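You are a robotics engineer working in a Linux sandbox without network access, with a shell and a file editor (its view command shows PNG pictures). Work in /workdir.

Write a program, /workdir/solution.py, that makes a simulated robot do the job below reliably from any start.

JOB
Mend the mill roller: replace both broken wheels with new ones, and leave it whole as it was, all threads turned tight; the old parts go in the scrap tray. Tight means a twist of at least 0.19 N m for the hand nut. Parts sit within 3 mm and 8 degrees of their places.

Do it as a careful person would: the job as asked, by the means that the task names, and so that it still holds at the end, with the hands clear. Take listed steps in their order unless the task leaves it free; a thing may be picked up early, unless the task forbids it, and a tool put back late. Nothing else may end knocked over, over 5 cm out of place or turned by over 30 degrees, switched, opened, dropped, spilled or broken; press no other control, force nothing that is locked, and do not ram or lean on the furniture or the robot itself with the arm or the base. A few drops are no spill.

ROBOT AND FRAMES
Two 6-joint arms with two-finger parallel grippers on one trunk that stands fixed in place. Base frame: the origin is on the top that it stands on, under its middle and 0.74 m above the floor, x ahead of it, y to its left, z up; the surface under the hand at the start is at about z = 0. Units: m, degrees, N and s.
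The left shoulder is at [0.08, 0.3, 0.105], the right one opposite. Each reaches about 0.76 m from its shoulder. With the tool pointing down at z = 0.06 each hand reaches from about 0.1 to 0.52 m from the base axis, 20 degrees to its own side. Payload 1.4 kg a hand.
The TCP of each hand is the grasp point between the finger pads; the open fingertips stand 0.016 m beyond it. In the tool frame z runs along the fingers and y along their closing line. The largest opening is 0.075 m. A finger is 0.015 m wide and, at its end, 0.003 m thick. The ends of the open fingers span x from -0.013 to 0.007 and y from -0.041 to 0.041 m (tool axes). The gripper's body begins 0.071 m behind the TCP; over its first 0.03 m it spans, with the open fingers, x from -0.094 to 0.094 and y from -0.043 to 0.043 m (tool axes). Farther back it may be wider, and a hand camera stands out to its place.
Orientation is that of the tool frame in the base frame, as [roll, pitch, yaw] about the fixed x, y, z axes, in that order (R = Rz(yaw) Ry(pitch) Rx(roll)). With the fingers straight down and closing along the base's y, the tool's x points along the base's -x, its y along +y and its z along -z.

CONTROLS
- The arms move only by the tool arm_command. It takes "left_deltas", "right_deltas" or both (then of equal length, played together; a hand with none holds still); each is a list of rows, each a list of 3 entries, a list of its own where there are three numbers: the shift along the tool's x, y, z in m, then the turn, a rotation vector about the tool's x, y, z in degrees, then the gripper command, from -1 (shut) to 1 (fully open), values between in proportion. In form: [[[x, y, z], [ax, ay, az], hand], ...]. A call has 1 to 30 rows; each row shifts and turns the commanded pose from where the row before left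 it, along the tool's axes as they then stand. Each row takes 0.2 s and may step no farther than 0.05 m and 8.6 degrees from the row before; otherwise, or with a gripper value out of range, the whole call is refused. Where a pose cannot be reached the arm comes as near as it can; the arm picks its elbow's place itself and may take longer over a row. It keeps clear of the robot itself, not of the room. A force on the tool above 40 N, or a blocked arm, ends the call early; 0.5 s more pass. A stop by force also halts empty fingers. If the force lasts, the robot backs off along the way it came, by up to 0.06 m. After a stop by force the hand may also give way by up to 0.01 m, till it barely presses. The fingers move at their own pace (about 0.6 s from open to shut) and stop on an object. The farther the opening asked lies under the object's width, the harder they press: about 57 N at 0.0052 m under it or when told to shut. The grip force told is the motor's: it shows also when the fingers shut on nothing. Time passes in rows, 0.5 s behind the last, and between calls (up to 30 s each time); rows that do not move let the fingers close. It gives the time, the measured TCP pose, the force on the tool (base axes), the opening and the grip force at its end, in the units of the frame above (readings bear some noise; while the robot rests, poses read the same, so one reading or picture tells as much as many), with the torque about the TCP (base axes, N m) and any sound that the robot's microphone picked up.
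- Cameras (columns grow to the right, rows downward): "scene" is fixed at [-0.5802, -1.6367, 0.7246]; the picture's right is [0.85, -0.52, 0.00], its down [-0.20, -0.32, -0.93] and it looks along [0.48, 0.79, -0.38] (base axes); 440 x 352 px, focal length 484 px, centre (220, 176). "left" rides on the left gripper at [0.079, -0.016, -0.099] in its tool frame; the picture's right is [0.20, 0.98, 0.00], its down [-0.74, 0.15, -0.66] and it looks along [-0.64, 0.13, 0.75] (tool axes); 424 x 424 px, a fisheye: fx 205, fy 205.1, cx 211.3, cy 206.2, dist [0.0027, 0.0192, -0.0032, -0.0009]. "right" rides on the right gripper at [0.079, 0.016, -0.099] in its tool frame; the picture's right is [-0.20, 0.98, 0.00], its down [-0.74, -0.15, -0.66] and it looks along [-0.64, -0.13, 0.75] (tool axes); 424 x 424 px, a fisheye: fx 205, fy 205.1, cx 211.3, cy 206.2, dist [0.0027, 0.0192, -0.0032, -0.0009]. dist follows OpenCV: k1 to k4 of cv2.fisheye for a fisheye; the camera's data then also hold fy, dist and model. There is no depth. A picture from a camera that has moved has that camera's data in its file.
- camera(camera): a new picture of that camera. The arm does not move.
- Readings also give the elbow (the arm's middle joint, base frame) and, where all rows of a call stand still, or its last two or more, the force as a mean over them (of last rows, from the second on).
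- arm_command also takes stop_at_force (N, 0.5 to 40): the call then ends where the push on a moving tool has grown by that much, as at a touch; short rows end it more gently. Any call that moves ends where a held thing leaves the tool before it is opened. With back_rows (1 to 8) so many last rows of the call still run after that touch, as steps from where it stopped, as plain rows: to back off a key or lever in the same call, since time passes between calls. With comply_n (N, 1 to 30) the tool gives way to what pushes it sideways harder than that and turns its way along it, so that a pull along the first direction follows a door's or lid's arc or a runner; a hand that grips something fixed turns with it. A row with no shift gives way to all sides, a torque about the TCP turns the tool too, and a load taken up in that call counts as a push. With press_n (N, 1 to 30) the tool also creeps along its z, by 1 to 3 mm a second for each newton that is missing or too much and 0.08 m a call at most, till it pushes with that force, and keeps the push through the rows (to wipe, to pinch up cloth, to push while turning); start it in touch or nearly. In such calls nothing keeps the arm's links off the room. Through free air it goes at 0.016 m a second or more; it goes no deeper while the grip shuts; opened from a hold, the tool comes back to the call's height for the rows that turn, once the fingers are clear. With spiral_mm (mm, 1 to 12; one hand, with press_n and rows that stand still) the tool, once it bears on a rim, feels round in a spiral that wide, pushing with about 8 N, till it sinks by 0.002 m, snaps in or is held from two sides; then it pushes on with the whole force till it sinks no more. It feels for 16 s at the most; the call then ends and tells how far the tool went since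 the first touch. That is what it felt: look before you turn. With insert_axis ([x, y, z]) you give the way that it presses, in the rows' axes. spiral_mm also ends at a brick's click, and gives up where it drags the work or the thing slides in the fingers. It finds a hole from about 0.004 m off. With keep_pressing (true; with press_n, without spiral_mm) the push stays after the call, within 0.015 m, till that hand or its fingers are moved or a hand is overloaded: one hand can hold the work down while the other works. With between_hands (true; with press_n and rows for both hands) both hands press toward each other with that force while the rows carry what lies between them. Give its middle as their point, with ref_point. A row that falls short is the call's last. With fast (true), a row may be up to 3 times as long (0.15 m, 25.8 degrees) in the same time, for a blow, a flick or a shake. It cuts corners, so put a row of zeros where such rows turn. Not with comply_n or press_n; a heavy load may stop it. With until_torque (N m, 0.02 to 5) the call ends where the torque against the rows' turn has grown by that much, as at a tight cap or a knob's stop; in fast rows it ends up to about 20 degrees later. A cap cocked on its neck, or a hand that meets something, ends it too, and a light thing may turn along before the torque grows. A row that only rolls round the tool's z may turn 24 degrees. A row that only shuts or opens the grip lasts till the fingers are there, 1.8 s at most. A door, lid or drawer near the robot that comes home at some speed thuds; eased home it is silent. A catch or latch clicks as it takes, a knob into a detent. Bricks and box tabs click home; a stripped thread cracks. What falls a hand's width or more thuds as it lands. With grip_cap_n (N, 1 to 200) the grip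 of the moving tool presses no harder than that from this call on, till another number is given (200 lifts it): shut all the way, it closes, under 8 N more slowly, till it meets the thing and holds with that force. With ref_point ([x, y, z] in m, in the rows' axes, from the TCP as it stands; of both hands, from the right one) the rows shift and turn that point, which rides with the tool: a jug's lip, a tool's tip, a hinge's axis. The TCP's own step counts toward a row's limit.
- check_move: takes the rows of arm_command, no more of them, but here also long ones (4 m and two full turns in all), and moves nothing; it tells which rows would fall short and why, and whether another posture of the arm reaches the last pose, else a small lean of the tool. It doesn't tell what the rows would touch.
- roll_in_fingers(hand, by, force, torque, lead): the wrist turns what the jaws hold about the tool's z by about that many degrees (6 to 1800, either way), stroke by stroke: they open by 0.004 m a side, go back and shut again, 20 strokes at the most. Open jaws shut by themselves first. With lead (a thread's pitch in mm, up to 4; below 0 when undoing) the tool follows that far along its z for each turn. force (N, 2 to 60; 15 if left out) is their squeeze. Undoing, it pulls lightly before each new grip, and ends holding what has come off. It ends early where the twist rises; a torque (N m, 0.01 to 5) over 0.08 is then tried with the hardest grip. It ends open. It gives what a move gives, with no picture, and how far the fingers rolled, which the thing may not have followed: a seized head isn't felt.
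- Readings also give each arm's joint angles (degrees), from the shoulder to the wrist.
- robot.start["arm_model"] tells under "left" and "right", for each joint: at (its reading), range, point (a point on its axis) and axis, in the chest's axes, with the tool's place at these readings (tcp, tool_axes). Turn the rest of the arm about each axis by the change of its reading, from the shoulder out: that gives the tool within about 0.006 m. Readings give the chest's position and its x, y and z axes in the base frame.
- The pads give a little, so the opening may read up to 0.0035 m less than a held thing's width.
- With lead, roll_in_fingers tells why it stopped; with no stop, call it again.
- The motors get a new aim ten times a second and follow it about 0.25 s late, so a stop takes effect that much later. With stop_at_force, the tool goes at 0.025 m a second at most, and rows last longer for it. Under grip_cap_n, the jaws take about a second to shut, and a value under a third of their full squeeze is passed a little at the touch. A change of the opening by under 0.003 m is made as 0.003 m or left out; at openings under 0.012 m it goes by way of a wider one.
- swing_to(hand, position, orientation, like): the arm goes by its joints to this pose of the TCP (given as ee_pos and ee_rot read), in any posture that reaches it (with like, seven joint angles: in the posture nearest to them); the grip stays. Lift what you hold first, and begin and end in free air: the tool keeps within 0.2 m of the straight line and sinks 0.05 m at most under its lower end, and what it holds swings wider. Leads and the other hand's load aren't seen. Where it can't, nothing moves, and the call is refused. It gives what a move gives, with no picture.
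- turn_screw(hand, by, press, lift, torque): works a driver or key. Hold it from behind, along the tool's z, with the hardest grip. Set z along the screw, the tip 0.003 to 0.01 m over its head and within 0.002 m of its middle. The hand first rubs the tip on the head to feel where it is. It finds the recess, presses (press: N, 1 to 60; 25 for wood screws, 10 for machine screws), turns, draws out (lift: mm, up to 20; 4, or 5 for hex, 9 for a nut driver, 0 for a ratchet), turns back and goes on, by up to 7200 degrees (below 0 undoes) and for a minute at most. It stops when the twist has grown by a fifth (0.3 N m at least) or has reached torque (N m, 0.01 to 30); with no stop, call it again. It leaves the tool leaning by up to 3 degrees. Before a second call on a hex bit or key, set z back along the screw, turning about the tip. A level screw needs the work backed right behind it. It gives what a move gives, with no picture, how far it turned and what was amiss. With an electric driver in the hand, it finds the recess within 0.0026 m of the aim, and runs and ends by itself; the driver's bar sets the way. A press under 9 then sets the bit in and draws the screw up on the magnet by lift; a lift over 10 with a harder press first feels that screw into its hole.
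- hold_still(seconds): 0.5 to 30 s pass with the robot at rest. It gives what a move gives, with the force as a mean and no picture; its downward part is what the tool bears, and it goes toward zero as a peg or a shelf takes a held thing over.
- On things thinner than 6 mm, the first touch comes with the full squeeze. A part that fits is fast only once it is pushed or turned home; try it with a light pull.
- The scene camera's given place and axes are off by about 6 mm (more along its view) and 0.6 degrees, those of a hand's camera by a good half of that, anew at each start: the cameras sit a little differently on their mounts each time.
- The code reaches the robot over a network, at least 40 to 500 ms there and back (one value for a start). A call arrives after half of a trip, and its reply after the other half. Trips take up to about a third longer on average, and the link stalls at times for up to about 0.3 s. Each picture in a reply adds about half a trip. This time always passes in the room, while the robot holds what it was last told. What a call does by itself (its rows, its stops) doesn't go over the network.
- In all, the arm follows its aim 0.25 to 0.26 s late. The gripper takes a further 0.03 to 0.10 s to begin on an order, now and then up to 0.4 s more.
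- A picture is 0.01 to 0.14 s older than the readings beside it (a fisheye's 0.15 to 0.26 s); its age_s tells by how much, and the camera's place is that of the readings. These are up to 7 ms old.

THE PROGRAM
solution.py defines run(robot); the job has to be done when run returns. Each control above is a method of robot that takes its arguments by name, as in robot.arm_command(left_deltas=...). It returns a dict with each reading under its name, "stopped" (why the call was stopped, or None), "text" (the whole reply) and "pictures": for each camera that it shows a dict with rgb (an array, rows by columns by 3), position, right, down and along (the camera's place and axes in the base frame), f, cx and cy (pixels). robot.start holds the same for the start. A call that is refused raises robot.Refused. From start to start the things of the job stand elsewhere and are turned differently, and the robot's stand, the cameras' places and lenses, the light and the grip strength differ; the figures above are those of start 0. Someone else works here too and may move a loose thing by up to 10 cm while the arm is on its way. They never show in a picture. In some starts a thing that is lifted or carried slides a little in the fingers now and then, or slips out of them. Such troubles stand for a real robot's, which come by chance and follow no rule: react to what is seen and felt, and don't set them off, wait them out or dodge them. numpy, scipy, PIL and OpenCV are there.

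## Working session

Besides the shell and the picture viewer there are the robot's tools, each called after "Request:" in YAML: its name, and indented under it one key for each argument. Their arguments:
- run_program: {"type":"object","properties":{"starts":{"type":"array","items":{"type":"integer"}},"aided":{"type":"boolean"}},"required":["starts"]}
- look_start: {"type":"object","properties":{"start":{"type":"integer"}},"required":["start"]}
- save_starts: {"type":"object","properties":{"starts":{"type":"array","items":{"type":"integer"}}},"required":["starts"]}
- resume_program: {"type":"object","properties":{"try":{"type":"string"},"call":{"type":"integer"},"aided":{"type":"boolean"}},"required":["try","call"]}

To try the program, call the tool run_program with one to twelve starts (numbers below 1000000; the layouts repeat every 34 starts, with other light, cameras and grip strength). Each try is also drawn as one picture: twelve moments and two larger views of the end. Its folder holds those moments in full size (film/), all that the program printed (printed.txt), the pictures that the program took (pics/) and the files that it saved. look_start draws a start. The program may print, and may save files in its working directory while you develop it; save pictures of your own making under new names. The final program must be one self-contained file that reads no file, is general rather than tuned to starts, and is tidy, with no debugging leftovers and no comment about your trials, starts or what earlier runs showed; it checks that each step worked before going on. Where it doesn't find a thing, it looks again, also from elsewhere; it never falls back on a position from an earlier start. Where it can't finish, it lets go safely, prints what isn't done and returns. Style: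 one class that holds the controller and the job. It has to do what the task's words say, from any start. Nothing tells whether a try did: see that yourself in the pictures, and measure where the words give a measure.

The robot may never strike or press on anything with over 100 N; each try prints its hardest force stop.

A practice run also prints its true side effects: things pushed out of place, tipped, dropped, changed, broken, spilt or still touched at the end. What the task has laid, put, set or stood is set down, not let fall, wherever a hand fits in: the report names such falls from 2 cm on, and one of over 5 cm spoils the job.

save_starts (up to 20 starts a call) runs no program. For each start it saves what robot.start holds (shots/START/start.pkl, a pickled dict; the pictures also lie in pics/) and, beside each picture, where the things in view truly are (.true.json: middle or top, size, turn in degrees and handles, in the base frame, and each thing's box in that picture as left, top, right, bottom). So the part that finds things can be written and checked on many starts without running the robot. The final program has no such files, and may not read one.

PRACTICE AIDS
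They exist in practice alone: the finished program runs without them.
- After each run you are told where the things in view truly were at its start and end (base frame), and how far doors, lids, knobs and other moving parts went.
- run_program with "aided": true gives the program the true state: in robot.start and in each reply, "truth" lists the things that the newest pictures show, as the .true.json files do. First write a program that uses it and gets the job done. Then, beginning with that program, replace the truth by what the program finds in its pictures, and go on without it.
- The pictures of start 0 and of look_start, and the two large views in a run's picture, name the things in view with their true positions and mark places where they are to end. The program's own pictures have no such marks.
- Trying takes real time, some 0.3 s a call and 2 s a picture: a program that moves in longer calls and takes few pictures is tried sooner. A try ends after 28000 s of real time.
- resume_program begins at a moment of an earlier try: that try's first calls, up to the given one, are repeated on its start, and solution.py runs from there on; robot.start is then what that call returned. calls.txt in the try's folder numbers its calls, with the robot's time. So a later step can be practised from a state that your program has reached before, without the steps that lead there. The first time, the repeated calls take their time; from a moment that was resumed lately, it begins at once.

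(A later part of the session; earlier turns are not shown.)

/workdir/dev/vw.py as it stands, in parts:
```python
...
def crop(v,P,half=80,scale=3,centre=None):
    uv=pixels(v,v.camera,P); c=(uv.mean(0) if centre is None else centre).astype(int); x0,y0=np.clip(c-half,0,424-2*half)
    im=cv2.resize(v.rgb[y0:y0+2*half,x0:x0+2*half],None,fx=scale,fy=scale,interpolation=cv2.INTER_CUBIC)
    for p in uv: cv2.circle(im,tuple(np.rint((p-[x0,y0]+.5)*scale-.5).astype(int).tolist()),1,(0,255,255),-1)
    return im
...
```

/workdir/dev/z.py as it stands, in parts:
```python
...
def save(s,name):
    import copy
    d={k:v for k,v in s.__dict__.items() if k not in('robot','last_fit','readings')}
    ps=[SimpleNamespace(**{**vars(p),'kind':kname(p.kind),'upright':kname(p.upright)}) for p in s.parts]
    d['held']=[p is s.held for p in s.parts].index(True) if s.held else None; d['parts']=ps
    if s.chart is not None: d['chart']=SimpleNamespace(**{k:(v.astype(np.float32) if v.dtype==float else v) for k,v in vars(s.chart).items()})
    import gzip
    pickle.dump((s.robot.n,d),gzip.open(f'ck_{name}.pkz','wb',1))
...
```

Request:
run_program:
  starts: [698,697,682,694,688,707,680,681,683,685,689,691]

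```text
start 698: the program ran to its end; ended at 1014 s after 566 calls; force stops 0; side effects: none; picture: runs/053_start698/film.png
truly, at the start (base frame, m): crusher wheel middle [0.225, -0.2, 0.034], turned -90.0 degrees; crusher wheel middle [0.27, -0.032, 0.009], turned 5.0 degrees; apple mill hopper middle [0.5, 0.24, 0.072], turned -82.0 degrees; leaflet middle [0.422, -0.556, 0.133], turned -75.0 degrees; scrap tray middle [0.19, -0.5, 0.015], turned -90.0 degrees
truly, at the end (base frame, m): crusher wheel middle [0.225, -0.2, 0.034], turned -90.0 degrees; crusher wheel middle [0.225, -0.2, 0.061], turned -90.0 degrees; crusher wheel middle [0.225, -0.2, 0.088], turned 0.0 degrees; crusher wheel middle [0.225, -0.2, 0.115], turned 0.0 degrees; drive gear middle [0.225, -0.2, 0.141], turned -89.0 degrees; hand nut middle [0.224, -0.202, 0.163], turned -29.0 degrees; scrap tray middle [0.19, -0.5, 0.015], turned -90.0 degrees; apple mill hopper middle [0.5, 0.24, 0.072], turned -82.0 degrees; leaflet middle [0.422, -0.556, 0.133], turned -75.0 degrees
The roller is mended.

start 697: the program ran to its end; ended at 958 s after 557 calls; force stops 0; side effects: none; picture: runs/053_start697/film.png
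truly, at the start (base frame, m): crusher wheel middle [0.194, 0.159, 0.034], turned 45.0 degrees; crusher wheel middle [0.194, 0.159, 0.061], turned 45.0 degrees; crusher wheel middle [0.169, -0.071, 0.009], turned -46.0 degrees; crusher wheel middle [0.277, 0.035, 0.009], turned 134.0 degrees; drive gear middle [0.194, 0.159, 0.141], turned 45.0 degrees; hand nut middle [0.196, 0.158, 0.163], turned 45.0 degrees; broken wheel middle [0.194, 0.159, 0.088], turned 45.0 degrees; broken wheel middle [0.194, 0.159, 0.115], turned 45.0 degrees; scrap top [0.431, 0.346, 0.004], turned 45.0 degrees; scrap tray middle [0.431, 0.346, 0.015], turned 45.0 degrees; leaflet middle [0.247, 0.558, 0.133], turned 29.0 degrees
truly, at the end (base frame, m): crusher wheel middle [0.195, 0.159, 0.034], turned 45.0 degrees; crusher wheel middle [0.195, 0.159, 0.061], turned 45.0 degrees; crusher wheel middle [0.195, 0.159, 0.115], turned -45.0 degrees; crusher wheel middle [0.195, 0.159, 0.088], turned 135.0 degrees; drive gear middle [0.195, 0.159, 0.141], turned 46.0 degrees; hand nut middle [0.195, 0.157, 0.163], turned 8.0 degrees; broken wheel middle [0.412, 0.325, 0.013], turned 109.0 degrees; broken wheel middle [0.462, 0.375, 0.013], turned 116.0 degrees; scrap tray middle [0.431, 0.346, 0.015], turned 45.0 degrees; leaflet middle [0.247, 0.558, 0.133], turned 29.0 degrees
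Trying again: the new wheel is not where it was
The roller is mended.

start 682: the program ran to its end; ended at 1018 s after 576 calls; force stops 0; side effects: none; picture: runs/053_start682/film.png
truly, at the start (base frame, m): crusher wheel middle [0.194, 0.159, 0.034], turned 45.0 degrees; crusher wheel middle [0.194, 0.159, 0.061], turned 45.0 degrees; crusher wheel middle [0.093, 0.054, 0.009], turned -16.0 degrees; crusher wheel middle [0.235, -0.048, 0.009], turned 17.0 degrees; drive gear middle [0.194, 0.159, 0.141], turned 45.0 degrees; hand nut middle [0.196, 0.158, 0.163], turned 45.0 degrees; broken wheel middle [0.194, 0.159, 0.088], turned 45.0 degrees; broken wheel middle [0.194, 0.159, 0.115], turned 45.0 degrees; scrap top [0.431, 0.346, 0.004], turned 45.0 degrees; scrap tray middle [0.431, 0.346, 0.015], turned 45.0 degrees; leaflet middle [0.248, 0.577, 0.133], turned 30.0 degrees
truly, at the end (base frame, m): crusher wheel middle [0.195, 0.159, 0.034], turned 45.0 degrees; crusher wheel middle [0.195, 0.159, 0.061], turned 45.0 degrees; crusher wheel middle [0.194, 0.159, 0.088], turned 44.0 degrees; crusher wheel middle [0.194, 0.159, 0.115], turned 44.0 degrees; drive gear middle [0.195, 0.159, 0.141], turned 46.0 degrees; hand nut middle [0.195, 0.158, 0.163], turned 31.0 degrees; broken wheel middle [0.415, 0.32, 0.013], turned 109.0 degrees; broken wheel middle [0.463, 0.372, 0.013], turned 115.0 degrees; scrap top [0.431, 0.346, 0.004], turned 45.0 degrees; scrap tray middle [0.431, 0.346, 0.015], turned 45.0 degrees; leaflet middle [0.248, 0.577, 0.133], turned 30.0 degrees
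The roller is mended.

start 694: the program ran to its end; ended at 999 s after 540 calls; force stops 0; side effects: none; picture: runs/053_start694/film.png
truly, at the start (base frame, m): crusher wheel middle [0.194, 0.159, 0.034], turned 45.0 degrees; crusher wheel middle [0.194, 0.159, 0.061], turned 45.0 degrees; crusher wheel middle [0.185, 0.003, 0.009], turned 86.0 degrees; crusher wheel middle [0.101, 0.057, 0.009], turned 89.0 degrees; drive gear middle [0.194, 0.159, 0.141], turned 45.0 degrees; hand nut middle [0.196, 0.158, 0.163], turned 45.0 degrees; broken wheel middle [0.194, 0.159, 0.088], turned 45.0 degrees; broken wheel middle [0.194, 0.159, 0.115], turned 45.0 degrees; scrap top [0.431, 0.346, 0.004], turned 45.0 degrees; scrap tray middle [0.431, 0.346, 0.015], turned 45.0 degrees; leaflet middle [0.29, 0.573, 0.133], turned 33.0 degrees
truly, at the end (base frame, m): crusher wheel middle [0.194, 0.159, 0.034], turned 45.0 degrees; crusher wheel middle [0.194, 0.159, 0.061], turned 45.0 degrees; crusher wheel middle [0.195, 0.159, 0.088], turned 135.0 degrees; crusher wheel middle [0.195, 0.159, 0.115], turned 135.0 degrees; drive gear middle [0.195, 0.159, 0.141], turned 46.0 degrees; hand nut middle [0.196, 0.16, 0.163], turned 108.0 degrees; broken wheel middle [0.458, 0.373, 0.013], turned 115.0 degrees; broken wheel middle [0.407, 0.322, 0.013], turned 109.0 degrees; scrap tray middle [0.431, 0.346, 0.015], turned 45.0 degrees
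The roller is mended.

start 688: the program ran to its end; ended at 1151 s after 706 calls; force stops 0; side effects: none; picture: runs/053_start688/film.png
truly, at the start (base frame, m): crusher wheel middle [0.225, -0.2, 0.034], turned -90.0 degrees; crusher wheel middle [0.225, -0.2, 0.061], turned -90.0 degrees; crusher wheel middle [0.227, -0.082, 0.009], turned -102.0 degrees; crusher wheel middle [0.368, -0.108, 0.009], turned -62.0 degrees; drive gear middle [0.225, -0.2, 0.141], turned -90.0 degrees; hand nut middle [0.223, -0.2, 0.163], turned -90.0 degrees; broken wheel middle [0.225, -0.2, 0.088], turned -90.0 degrees; broken wheel middle [0.225, -0.2, 0.115], turned -90.0 degrees; scrap top [0.19, -0.5, 0.004], turned -90.0 degrees; apple mill hopper middle [0.5, 0.24, 0.072], turned -82.0 degrees; leaflet middle [0.479, -0.425, 0.133], turned -107.0 degrees; scrap tray middle [0.19, -0.5, 0.015], turned -90.0 degrees
truly, at the end (base frame, m): crusher wheel middle [0.225, -0.2, 0.034], turned -90.0 degrees; crusher wheel middle [0.225, -0.2, 0.061], turned -90.0 degrees; crusher wheel middle [0.225, -0.2, 0.115], turned -90.0 degrees; crusher wheel middle [0.225, -0.2, 0.088], turned -90.0 degrees; drive gear middle [0.225, -0.2, 0.141], turned -89.0 degrees; hand nut middle [0.226, -0.199, 0.163], turned 136.0 degrees; broken wheel middle [0.193, -0.537, 0.013], turned 151.0 degrees; broken wheel middle [0.193, -0.467, 0.013], turned 161.0 degrees; scrap top [0.19, -0.5, 0.004], turned -90.0 degrees; leaflet middle [0.479, -0.425, 0.133], turned -107.0 degrees; scrap tray middle [0.19, -0.5, 0.015], turned -90.0 degrees; apple mill hopper middle [0.5, 0.24, 0.072], turned -82.0 degrees
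Trying again: the hand nut is not where it was
The roller is mended.

start 707: the program ran to its end; ended at 1076 s after 577 calls; force stops 0; side effects: none; picture: runs/053_start707/film.png
truly, at the start (base frame, m): crusher wheel middle [0.225, -0.15, 0.034], turned -90.0 degrees; spacer middle [0.225, -0.15, 0.048], turned -90.0 degrees; crusher wheel middle [0.225, -0.15, 0.061], turned -90.0 degrees; spacer middle [0.225, -0.15, 0.075], turned -90.0 degrees; crusher wheel middle [0.013, -0.12, 0.009], turned 15.0 degrees; spacer middle [0.225, -0.15, 0.101], turned -90.0 degrees; crusher wheel middle [0.347, 0.052, 0.009], turned -173.0 degrees; spacer middle [0.225, -0.15, 0.128], turned -90.0 degrees; drive gear middle [0.225, -0.15, 0.141], turned -90.0 degrees; hand nut middle [0.223, -0.15, 0.163], turned -90.0 degrees; broken wheel middle [0.225, -0.15, 0.088], turned -90.0 degrees; broken wheel middle [0.225, -0.15, 0.115], turned -90.0 degrees; scrap top [0.19, -0.45, 0.004], turned -90.0 degrees; apple mill hopper middle [0.5, 0.29, 0.072], turned -82.0 degrees; leaflet middle [0.506, -0.4, 0.133], turned -85.0 degrees; scrap tray middle [0.19, -0.45, 0.015], turned -90.0 degrees
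truly, at the end (base frame, m): crusher wheel middle [0.225, -0.15, 0.034], turned -90.0 degrees; spacer middle [0.225, -0.15, 0.048], turned -90.0 degrees; crusher wheel middle [0.225, -0.15, 0.061], turned -90.0 degrees; spacer middle [0.225, -0.15, 0.075], turned -90.0 degrees; crusher wheel middle [0.225, -0.15, 0.088], turned 0.0 degrees; spacer middle [0.225, -0.15, 0.101], turned -90.0 degrees; crusher wheel middle [0.225, -0.15, 0.115], turned -180.0 degrees; spacer middle [0.225, -0.15, 0.128], turned -90.0 degrees; drive gear middle [0.225, -0.15, 0.141], turned -89.0 degrees; hand nut middle [0.225, -0.152, 0.163], turned -15.0 degrees; broken wheel middle [0.19, -0.416, 0.013], turned 156.0 degrees; broken wheel middle [0.197, -0.483, 0.013], turned 156.0 degrees; scrap top [0.19, -0.45, 0.004], turned -90.0 degrees; scrap tray middle [0.19, -0.45, 0.015], turned -90.0 degrees; apple mill hopper middle [0.5, 0.29, 0.072], turned -82.0 degrees; leaflet middle [0.506, -0.4, 0.133], turned -85.0 degrees
Trying again: the new wheel is not where it was
The roller is mended.

start 680: the program ran to its end; ended at 1061 s after 646 calls; force stops 0; side effects: none; picture: runs/053_start680/film.png
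truly, at the start (base frame, m): crusher wheel middle [0.225, -0.2, 0.034], turned -90.0 degrees; crusher wheel middle [0.225, -0.2, 0.061], turned -90.0 degrees; crusher wheel middle [0.328, -0.011, 0.009], turned 100.0 degrees; crusher wheel middle [0.242, -0.338, 0.009], turned 6.0 degrees; broken wheel middle [0.225, -0.2, 0.088], turned -90.0 degrees; apple mill hopper middle [0.5, 0.24, 0.072], turned -82.0 degrees; leaflet middle [0.425, -0.56, 0.133], turned -101.0 degrees; scrap tray middle [0.19, -0.5, 0.015], turned -90.0 degrees
truly, at the end (base frame, m): crusher wheel middle [0.225, -0.2, 0.034], turned -90.0 degrees; crusher wheel middle [0.225, -0.2, 0.061], turned -90.0 degrees; crusher wheel middle [0.225, -0.2, 0.115], turned 90.0 degrees; crusher wheel middle [0.225, -0.2, 0.088], turned 0.0 degrees; drive gear middle [0.225, -0.2, 0.141], turned -88.0 degrees; hand nut middle [0.224, -0.201, 0.163], turned -41.0 degrees; scrap tray middle [0.19, -0.5, 0.015], turned -90.0 degrees; apple mill hopper middle [0.5, 0.24, 0.072], turned -82.0 degrees
The roller is mended.

start 681: the program ran to its end; ended at 998 s after 565 calls; force stops 0; side effects: none; picture: runs/053_start681/film.png
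truly, at the start (base frame, m): crusher wheel middle [0.225, -0.2, 0.034], turned -90.0 degrees; spacer middle [0.225, -0.2, 0.048], turned -90.0 degrees; crusher wheel middle [0.225, -0.2, 0.061], turned -90.0 degrees; spacer middle [0.225, -0.2, 0.075], turned -90.0 degrees; crusher wheel middle [0.165, -0.046, 0.009], turned 174.0 degrees; spacer middle [0.225, -0.2, 0.101], turned -90.0 degrees; crusher wheel middle [0.301, -0.008, 0.009], turned 81.0 degrees; spacer middle [0.225, -0.2, 0.128], turned -90.0 degrees; drive gear middle [0.225, -0.2, 0.141], turned -90.0 degrees; hand nut middle [0.223, -0.2, 0.163], turned -90.0 degrees; broken wheel middle [0.225, -0.2, 0.088], turned -90.0 degrees; broken wheel middle [0.225, -0.2, 0.115], turned -90.0 degrees; scrap top [0.19, -0.5, 0.004], turned -90.0 degrees; apple mill hopper middle [0.5, 0.24, 0.072], turned -82.0 degrees; leaflet middle [0.406, -0.566, 0.133], turned -86.0 degrees; scrap tray middle [0.19, -0.5, 0.015], turned -90.0 degrees
truly, at the end (base frame, m): crusher wheel middle [0.225, -0.2, 0.034], turned -90.0 degrees; crusher wheel middle [0.225, -0.2, 0.061], turned -90.0 degrees; spacer middle [0.225, -0.2, 0.075], turned -90.0 degrees; crusher wheel middle [0.225, -0.2, 0.088], turned 180.0 degrees; spacer middle [0.225, -0.2, 0.101], turned -90.0 degrees; crusher wheel middle [0.225, -0.2, 0.115], turned 90.0 degrees; spacer middle [0.225, -0.2, 0.128], turned -88.0 degrees; drive gear middle [0.225, -0.2, 0.141], turned -89.0 degrees; hand nut middle [0.224, -0.201, 0.163], turned -34.0 degrees; broken wheel middle [0.191, -0.466, 0.013], turned 157.0 degrees; broken wheel middle [0.187, -0.534, 0.013], turned 148.0 degrees; scrap top [0.19, -0.5, 0.004], turned -90.0 degrees; scrap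 tray middle [0.19, -0.5, 0.015], turned -90.0 degrees; apple mill hopper middle [0.5, 0.24, 0.072], turned -82.0 degrees; leaflet middle [0.406, -0.566, 0.133], turned -86.0 degrees
The roller is mended.

start 683: the program ran to its end; ended at 1050 s after 564 calls; force stops 0; side effects: none; picture: runs/053_start683/film.png
truly, at the start (base frame, m): crusher wheel middle [0.225, -0.2, 0.034], turned -90.0 degrees; crusher wheel middle [0.225, -0.2, 0.061], turned -90.0 degrees; crusher wheel middle [0.104, -0.154, 0.009], turned 36.0 degrees; crusher wheel middle [0.174, -0.007, 0.009], turned 112.0 degrees; drive gear middle [0.225, -0.2, 0.141], turned -90.0 degrees; hand nut middle [0.223, -0.2, 0.163], turned -90.0 degrees; broken wheel middle [0.225, -0.2, 0.088], turned -90.0 degrees; broken wheel middle [0.225, -0.2, 0.115], turned -90.0 degrees; scrap top [0.19, -0.5, 0.004], turned -90.0 degrees; leaflet middle [0.412, -0.419, 0.133], turned -99.0 degrees; apple mill hopper middle [0.5, 0.24, 0.072], turned -82.0 degrees; scrap tray middle [0.19, -0.5, 0.015], turned -90.0 degrees
truly, at the end (base frame, m): crusher wheel middle [0.225, -0.2, 0.034], turned -90.0 degrees; crusher wheel middle [0.225, -0.2, 0.061], turned -90.0 degrees; crusher wheel middle [0.225, -0.2, 0.088], turned 0.0 degrees; crusher wheel middle [0.225, -0.2, 0.115], turned 90.0 degrees; drive gear middle [0.225, -0.2, 0.141], turned -89.0 degrees; hand nut middle [0.224, -0.201, 0.163], turned -35.0 degrees; broken wheel middle [0.193, -0.539, 0.013], turned 152.0 degrees; broken wheel middle [0.192, -0.468, 0.013], turned 144.0 degrees; scrap top [0.19, -0.5, 0.004], turned -90.0 degrees; leaflet middle [0.412, -0.419, 0.133], turned -99.0 degrees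; scrap tray middle [0.19, -0.5, 0.015], turned -90.0 degrees; apple mill hopper middle [0.5, 0.24, 0.072], turned -82.0 degrees
The roller is mended.

start 685: the program ran to its end; ended at 958 s after 491 calls; force stops 0; side effects: none; picture: runs/053_start685/film.png
truly, at the start (base frame, m): crusher wheel middle [0.225, -0.15, 0.034], turned -90.0 degrees; crusher wheel middle [0.225, -0.15, 0.061], turned -90.0 degrees; crusher wheel middle [0.314, -0.021, 0.009], turned 30.0 degrees; crusher wheel middle [0.323, 0.073, 0.009], turned 162.0 degrees; drive gear middle [0.225, -0.15, 0.141], turned -90.0 degrees; hand nut middle [0.223, -0.15, 0.163], turned -90.0 degrees; broken wheel middle [0.225, -0.15, 0.088], turned -90.0 degrees; broken wheel middle [0.225, -0.15, 0.115], turned -90.0 degrees; scrap top [0.19, -0.45, 0.004], turned -90.0 degrees; leaflet middle [0.514, -0.365, 0.133], turned -90.0 degrees; apple mill hopper middle [0.5, 0.29, 0.072], turned -82.0 degrees; scrap tray middle [0.19, -0.45, 0.015], turned -90.0 degrees
truly, at the end (base frame, m): crusher wheel middle [0.225, -0.15, 0.034], turned -90.0 degrees; crusher wheel middle [0.225, -0.15, 0.061], turned -90.0 degrees; crusher wheel middle [0.225, -0.15, 0.115], turned 90.0 degrees; crusher wheel middle [0.225, -0.15, 0.088], turned -180.0 degrees; drive gear middle [0.225, -0.15, 0.141], turned -89.0 degrees; hand nut middle [0.223, -0.15, 0.163], turned -100.0 degrees; scrap tray middle [0.19, -0.45, 0.015], turned -90.0 degrees; apple mill hopper middle [0.5, 0.29, 0.072], turned -82.0 degrees; leaflet middle [0.514, -0.365, 0.133], turned -90.0 degrees
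The roller is mended.

start 689: the program ran to its end; ended at 990 s after 570 calls; force stops 0; side effects: none; picture: runs/053_start689/film.png
truly, at the start (base frame, m): crusher wheel middle [0.225, -0.2, 0.034], turned -90.0 degrees; crusher wheel middle [0.225, -0.2, 0.061], turned -90.0 degrees; crusher wheel middle [0.118, -0.147, 0.009], turned 56.0 degrees; crusher wheel middle [0.184, 0.027, 0.009], turned 29.0 degrees; drive gear middle [0.225, -0.2, 0.141], turned -90.0 degrees; hand nut middle [0.223, -0.2, 0.163], turned -86.0 degrees; broken wheel middle [0.225, -0.2, 0.088], turned -90.0 degrees; broken wheel middle [0.225, -0.2, 0.115], turned -90.0 degrees; scrap top [0.19, -0.5, 0.004], turned -90.0 degrees; apple mill hopper middle [0.5, 0.24, 0.072], turned -82.0 degrees; leaflet middle [0.49, -0.498, 0.133], turned -91.0 degrees; scrap tray middle [0.19, -0.5, 0.015], turned -90.0 degrees
truly, at the end (base frame, m): crusher wheel middle [0.225, -0.2, 0.034], turned -90.0 degrees; crusher wheel middle [0.225, -0.2, 0.061], turned -90.0 degrees; crusher wheel middle [0.225, -0.2, 0.088], turned 0.0 degrees; crusher wheel middle [0.225, -0.2, 0.115], turned 0.0 degrees; drive gear middle [0.225, -0.2, 0.141], turned -89.0 degrees; hand nut middle [0.225, -0.202, 0.163], turned 8.0 degrees; broken wheel middle [0.187, -0.466, 0.013], turned 161.0 degrees; broken wheel middle [0.195, -0.533, 0.013], turned 160.0 degrees; scrap top [0.19, -0.5, 0.004], turned -90.0 degrees; scrap tray middle [0.19, -0.5, 0.015], turned -90.0 degrees; leaflet middle [0.49, -0.498, 0.133], turned -91.0 degrees; apple mill hopper middle [0.5, 0.24, 0.072], turned -82.0 degrees
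Trying again: the gear slipped out of the fingers
The roller is mended.

start 691: the program ran to its end; ended at 975 s after 557 calls; force stops 0; side effects: none; picture: runs/053_start691/film.png
truly, at the start (base frame, m): crusher wheel middle [0.225, -0.2, 0.034], turned -90.0 degrees; crusher wheel middle [0.225, -0.2, 0.061], turned -90.0 degrees; crusher wheel middle [0.067, 0.118, 0.009], turned -62.0 degrees; crusher wheel middle [0.427, -0.098, 0.009], turned -23.0 degrees; drive gear middle [0.225, -0.2, 0.141], turned -90.0 degrees; hand nut middle [0.223, -0.2, 0.163], turned -90.0 degrees; broken wheel middle [0.225, -0.2, 0.088], turned -90.0 degrees; broken wheel middle [0.225, -0.2, 0.115], turned -90.0 degrees; scrap top [0.19, -0.5, 0.004], turned -90.0 degrees; apple mill hopper middle [0.5, 0.24, 0.072], turned -82.0 degrees; leaflet middle [0.435, -0.526, 0.133], turned -111.0 degrees; scrap tray middle [0.19, -0.5, 0.015], turned -90.0 degrees
truly, at the end (base frame, m): crusher wheel middle [0.225, -0.2, 0.034], turned -90.0 degrees; crusher wheel middle [0.225, -0.2, 0.061], turned -90.0 degrees; crusher wheel middle [0.225, -0.2, 0.088], turned -179.0 degrees; crusher wheel middle [0.225, -0.2, 0.115], turned 0.0 degrees; drive gear middle [0.225, -0.2, 0.141], turned -90.0 degrees; hand nut middle [0.225, -0.202, 0.163], turned 9.0 degrees; broken wheel middle [0.194, -0.537, 0.013], turned 153.0 degrees; broken wheel middle [0.192, -0.468, 0.013], turned 165.0 degrees; scrap top [0.19, -0.5, 0.004], turned -90.0 degrees; scrap tray middle [0.19, -0.5, 0.015], turned -90.0 degrees; leaflet middle [0.435, -0.526, 0.133], turned -111.0 degrees; apple mill hopper middle [0.5, 0.24, 0.072], turned -82.0 degrees
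The roller is mended.
```

```bash
cd /workdir && for d in runs/053_*; do echo $d $(grep " turn " $d/trace.txt | tail -1 | grep -o "T [-0-9.]*") "turns" $(grep -c " turn " $d/trace.txt) "stops" $(grep -c STOP $d/trace.txt) "OOR" $(grep -c OOR $d/trace.txt) "rej" $(grep -c REJECT $d/trace.txt) $(grep -o "\['[^]]*" $d/trace.txt | head -2); done; grep -v " turn \|survey" runs/053_start688/trace.txt | sed -n '/== mount hand nut/,$p' | cut -c1-170 | head -40
```

```text
runs/053_start680 T 0.70 turns 64 stops 0 OOR 0 rej 0
runs/053_start681 T 0.64 turns 45 stops 0 OOR 0 rej 0
runs/053_start682 T 0.59 turns 49 stops 0 OOR 0 rej 0
runs/053_start683 T 0.70 turns 45 stops 0 OOR 0 rej 2
runs/053_start685 T 0.65 turns 35 stops 1 OOR 0 rej 0
runs/053_start688 T 0.88 turns 65 stops 0 OOR 0 rej 2
runs/053_start689 T 0.70 turns 47 stops 0 OOR 0 rej 1
runs/053_start691 T 0.57 turns 45 stops 0 OOR 0 rej 0
runs/053_start694 T 0.65 turns 45 stops 1 OOR 0 rej 0
runs/053_start697 T 0.82 turns 46 stops 0 OOR 0 rej 1
runs/053_start698 T 0.83 turns 44 stops 0 OOR 0 rej 0
runs/053_start707 T 0.94 turns 46 stops 0 OOR 0 rej 5
 476  755s == mount hand nut 0
 477  756s grasp hand nut roll 0 lean 15
 479  760s examine#45 hand nut exp (130.7 -30.6 0.0|-104.7 t0.0) got (135.1 -25.9 0.0|-110.7 t0.0) share 0.00 good 0 REJECT
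 479  760s examine#46 hand nut 65 exp (113.1 -39.8 0.0|75.4 t0.0) got (96.8 -38.8 -3.2|65.5 t0.9) share 0.16 good 18 REJECT
 480  763s TROUBLE the hand nut is not where it was
 480  763s == mount hand nut 0
 483  767s find hand nut (83.1 -42.5 12.0|0.0 t0.0)
 484  769s grasp hand nut roll 59 lean 25
 486  772s examine#47 hand nut exp (83.9 -45.3 0.0|2.7 t0.0) got (84.9 -46.7 -0.8|39.1 t0.3) share 0.96 good 71 
 487  776s grasp hand nut roll 63 lean 25
 489  778s examine#48 hand nut exp (84.9 -46.7 -0.8|39.1 t0.0) got (83.0 -47.2 0.7|41.3 t1.0) share 0.85 good 64 
 494  784s take gap 47.3 at (83.0 -47.2 0.7|41.3 t0.0) hold [-4.93  0.   25.04]
 497  791s examine#49 hand nut HELD (231.4 -200.3 169.6|-75.1 t0.3) got (237.2 -197.6 167.0|-79.0 t1.7) share 0.54 good 37 
 499  792s examine#50 hand nut HELD (234.2 -195.0 169.9|-74.4 t0.2) got (231.3 -196.8 171.3|-69.0 t1.5) share 0.65 good 43 
 501  794s examine#51 hand nut HELD (231.5 -195.7 171.4|-73.9 t0.5) got (234.2 -194.7 170.6|-76.6 t0.8) share 0.61 good 43 
 506  802s press (4,) {} (232.6 -196.2 156.6|-20.4 t0.1) [0.8 0.3 5.5]
 507  803s press (4,) {'rows': 2} (234.0 -193.1 156.4|-37.8 t1.3) [0.2 0.2 5.8]
 508  805s press (4,) {'rows': 2} (236.2 -193.6 156.1|-56.1 t1.2) [1.1 0.3 5.3]
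 509  807s press (4,) {'rows': 2} (236.9 -194.2 155.8|-74.2 t0.8) [-1.2 -1.   3.1]
 510  808s press (4,) {'rows': 2} (236.8 -197.0 155.2|-92.5 t1.0) [ 1.1 -0.4  6.5]
 511  810s press (4,) {'rows': 2} (235.4 -197.5 155.2|-110.7 t0.6) [ 0.5 -1.8  6.4]
 512  812s press (4,) {'rows': 2} (234.0 -198.3 155.2|-127.9 t0.6) [ 1.6 -1.4  4.8]
 514  814s nut range 15 [-52.5  52.5]
 520  822s examine#52 hand nut exp (233.2 -196.4 158.0|-127.9 t0.0) got (233.9 -198.2 157.4|-132.7 t0.4) share 0.86 good 67 
 527  834s examine#53 hand nut exp (233.3 -196.7 157.1|159.2 t0.0) got (234.2 -198.1 157.4|158.9 t0.7) share 0.80 good 60 
 533  845s examine#54 hand nut exp (233.5 -197.0 157.1|87.2 t0.0) got (234.0 -198.0 157.0|87.1 t0.8) share 0.79 good 59 
 538  856s examine#55 hand nut exp (233.6 -197.2 156.7|15.8 t0.0) got (234.2 -198.1 156.5|14.2 t0.6) share 0.83 good 64 
 544  867s examine#56 hand nut exp (233.7 -197.4 156.2|-57.4 t0.0) got (234.1 -197.8 156.2|-57.7 t0.7) share 0.82 good 63 
 550  879s examine#57 hand nut exp (233.8 -197.5 156.0|-128.4 t0.0) got (233.6 -197.9 155.9|-128.5 t0.6) share 0.83 good 62 
 556  890s examine#58 hand nut exp (233.8 -197.6 155.6|159.0 t0.0) got (234.1 -198.1 155.7|159.5 t0.6) share 0.78 good 59 
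 562  900s examine#59 hand nut exp (233.8 -197.7 155.4|88.0 t0.0) got (234.2 -197.8 155.5|87.1 t0.5) share 0.77 good 59 
 569  913s examine#60 hand nut exp (233.9 -197.7 155.2|14.6 t0.0) got (233.7 -198.1 155.2|14.8 t0.6) share 0.82 good 62 
 574  922s examine#61 hand nut exp (233.9 -197.8 154.9|-54.9 t0.0) got (234.2 -198.2 155.0|-56.8 t0.5) share 0.77 good 59 
 580  933s examine#62 hand nut exp (233.9 -197.9 154.7|-128.9 t0.0) got (234.0 -198.2 154.6|-127.6 t0.4) share 0.81 good 62 
 586  944s examine#63 hand nut exp (233.9 -197.9 154.3|158.8 t0.0) got (233.7 -198.0 154.4|159.3 t0.6) share 0.78 good 60 
 592  955s examine#64 hand nut exp (233.9 -198.0 154.1|86.8 t0.0) got (233.7 -197.5 153.9|84.7 t0.4) share 0.81 good 62 
 598  966s examine#65 hand nut exp (233.9 -197.9 153.6|15.4 t0.0) got (233.3 -197.5 153.7|16.9 t0.7) share 0.76 good 56 
 605  978s examine#66 hand nut exp (233.7 -197.8 153.4|-57.9 t0.0) got (233.7 -198.3 153.5|-57.1 t0.7) share 0.81 good 61 
 611  988s examine#67 hand nut exp (233.7 -197.9 153.2|-128.4 t0.0) got (233.8 -198.1 153.0|-130.7 t0.5) share 0.79 good 61 
 617  999s examine#68 hand nut exp (233.7 -197.9 152.7|158.5 t0.0) got (233.5 -198.3 153.2|159.9 t0.5) share 0.72 good 53 
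```

```bash
cd /workdir && grep -B3 -A2 STOP runs/053_start685/trace.txt runs/053_start694/trace.txt -h | cut -c1-230; grep -h REJECT runs/053_start{683,707,689,697}/trace.txt | cut -c1-170; for s in 698 680 685; do grep -A6 "take gap" runs/053_start$s/trace.txt | grep -B0 "press (4,)" | sed -n '4p;6p' | cut -c1-80; grep "survey tray" runs/053_start$s/trace.txt | head -1; done
```

```text
 284  517s take gap 28.8 at (95.0 -104.6 -0.4|107.4 t0.0) hold [ 0.97  0.   19.85]
 287  522s examine#20 spacer HELD (207.8 -147.7 170.0|90.5 t0.1) got (207.4 -148.2 171.3|90.0 t1.3) share 0.86 good 51 
 292  530s press (6,) {'rows': 10} (211.6 -146.3 143.1|90.7 t0.3) [ 1.5 -0.1  6.8]
 293  537s STOP stopped in row 4 (right hand): it sank and bears again, or is held from two sides; the commanded pose is now t (209.9 -149.1 115.0|-132.0 t169.8)
 293  537s press (8,) {'rows': 4, 'spiral_mm': 3} (211.7 -147.4 95.3|90.8 t0.7) [0.1 0.1 3.1]
 294  539s press (6,) {} (211.8 -147.7 95.0|90.7 t0.7) [1.1 1.5 8.4]
--
 310  555s take gap 28.7 at (281.6 302.7 -2.7|102.3 t0.0) hold [ 1.39  0.   21.39]
 313  561s examine#25 spacer HELD (192.2 162.3 172.6|45.0 t0.1) got (189.9 163.9 174.7|45.2 t0.8) share 0.87 good 54 
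 317  567s press (6,) {'rows': 10} (193.8 162.2 144.1|45.8 t0.1) [ 0.7 -0.1  6.9]
 318  579s STOP stopped in row 4 (left hand): it sank and bears again, or is held from two sides; the commanded pose is now th (193.4 163.3 114.8|146.3 t164.6)
 318  579s press (8,) {'rows': 4, 'spiral_mm': 3} (196.8 160.5 93.8|45.4 t1.2) [ 0.7 -0.4  3.5]
 319  582s press (6,) {} (196.6 160.6 93.4|45.4 t1.3) [0.5 0.1 7.3]
 114  211s examine#10 hand nut exp (227.3 -198.6 153.4|-53.5 t0.0) got (227.3 -198.5 152.9|-53.5 t0.3) share 0.45 good 35 REJECT
 146  272s examine#14 hand nut exp (227.4 -198.6 155.3|18.8 t0.0) got (225.6 -198.3 155.9|14.9 t0.1) share 0.38 good 30 REJECT
  64  108s examine#2 hand nut exp (225.4 -154.4 150.4|-107.3 t0.0) got (224.9 -153.8 150.5|-105.9 t0.1) share 0.49 good 37 REJECT
  86  157s examine#6 hand nut exp (225.2 -154.3 152.4|-35.6 t0.0) got (224.7 -153.8 152.6|-32.6 t0.2) share 0.49 good 36 REJECT
  99  184s examine#8 hand nut exp (225.2 -154.3 153.4|179.9 t0.0) got (224.5 -153.6 153.5|-178.7 t0.1) share 0.50 good 36 REJECT
 115  215s examine#10 hand nut exp (225.2 -154.4 154.4|36.7 t0.0) got (223.9 -153.7 154.2|36.7 t0.2) share 0.50 good 37 REJECT
 287  541s examine#21 new wheel exp (17.2 -123.9 0.0|15.2 t0.0) got (21.6 -116.8 0.4|12.3 t0.0) share 0.01 good 1 REJECT
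  52   72s examine#0 hand nut exp (210.5 -202.3 148.5|-32.0 t0.0) got (210.2 -200.4 148.9|-22.2 t0.3) share 0.31 good 22 REJECT
 284  483s examine#21 new wheel exp (272.2 37.4 -2.5|43.8 t0.0) got (277.9 40.8 -2.6|49.0 t0.0) share 0.01 good 1 REJECT
--
--
  44   63s survey tray (189.3 -499.9 0.0|90.0 t0.0)
--
--
  44   62s survey tray (207.8 -501.0 0.0|90.0 t0.0)
--
--
  44   64s survey tray (181.9 -449.3 0.0|90.0 t0.0)
```

```bash
cd /workdir && for s in 698 680 685; do awk '/== remove broken/{f=1} f&&/press \(4,\)/{print; f=0}' runs/053_start$s/trace.txt | cut -c1-80; done; cat > /tmp/tray.py <<'E'
import sys,glob,numpy as np
from PIL import Image,ImageDraw
ds=sys.argv[1:]; W=300; im=Image.new('RGB',(W*min(4,len(ds)),W*((len(ds)+3)//4)))
for i,d in enumerate(ds):
    fs=sorted(glob.glob(d+'/pics/*.png'),key=lambda f:int(f.split('/')[-1].split('_')[0]))[-26:]
    def red(f):
        a=np.asarray(Image.open(f).convert('RGB')).astype(float); return (a[...,0]>2*a[...,1]+10)
    f=max(fs,key=lambda f:red(f).sum()); y,x=np.median(np.nonzero(red(f)),1)
    t=Image.open(f).crop((x-90,y-90,x+90,y+90)).resize((W,W),Image.LANCZOS); ImageDraw.Draw(t).text((3,3),d[5:]+' '+f.split('/')[-1],fill=(0,255,0)); im.paste(t,(W*(i%4),W*(i//4)))
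im.save('/workdir/pics/t.png')
E
python3 /tmp/tray.py runs/053_start{698,680,685}
```

```text
 253  440s press (4,) {} (189.9 -535.0 6.0|-16.3 t0.3) [-0.8  0.4  6.4]
 285  502s press (4,) {} (189.9 -465.9 7.0|-22.1 t0.4) [0.1 0.8 7.2]
 296  472s press (4,) {} (208.6 -466.6 9.1|162.0 t0.3) [ 0.2 -1.7  5.5]
 331  532s press (4,) {} (208.0 -535.4 8.3|151.9 t0.2) [-0.4  0.7  6.6]
 212  396s press (4,) {} (182.0 -483.8 6.5|-14.5 t0.3) [0.6 0.3 8.7]
 247  458s press (4,) {} (180.8 -414.6 7.7|-31.5 t0.1) [-0.3  2.   6. ]
```

View /workdir/pics/t.png

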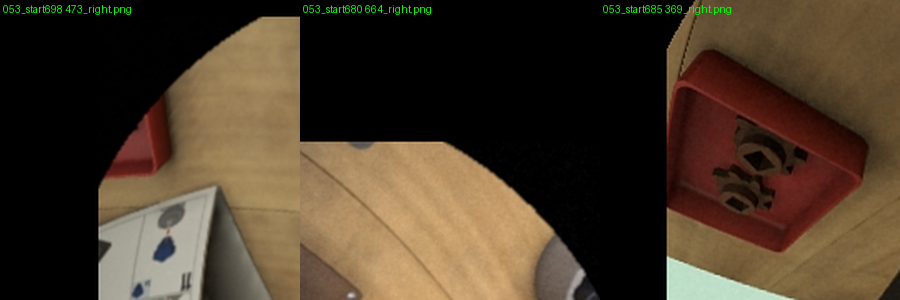

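```bash
cd /workdir && rm -rf runs/053_*/pics runs/053_*/film
```

```text
(no output)
```

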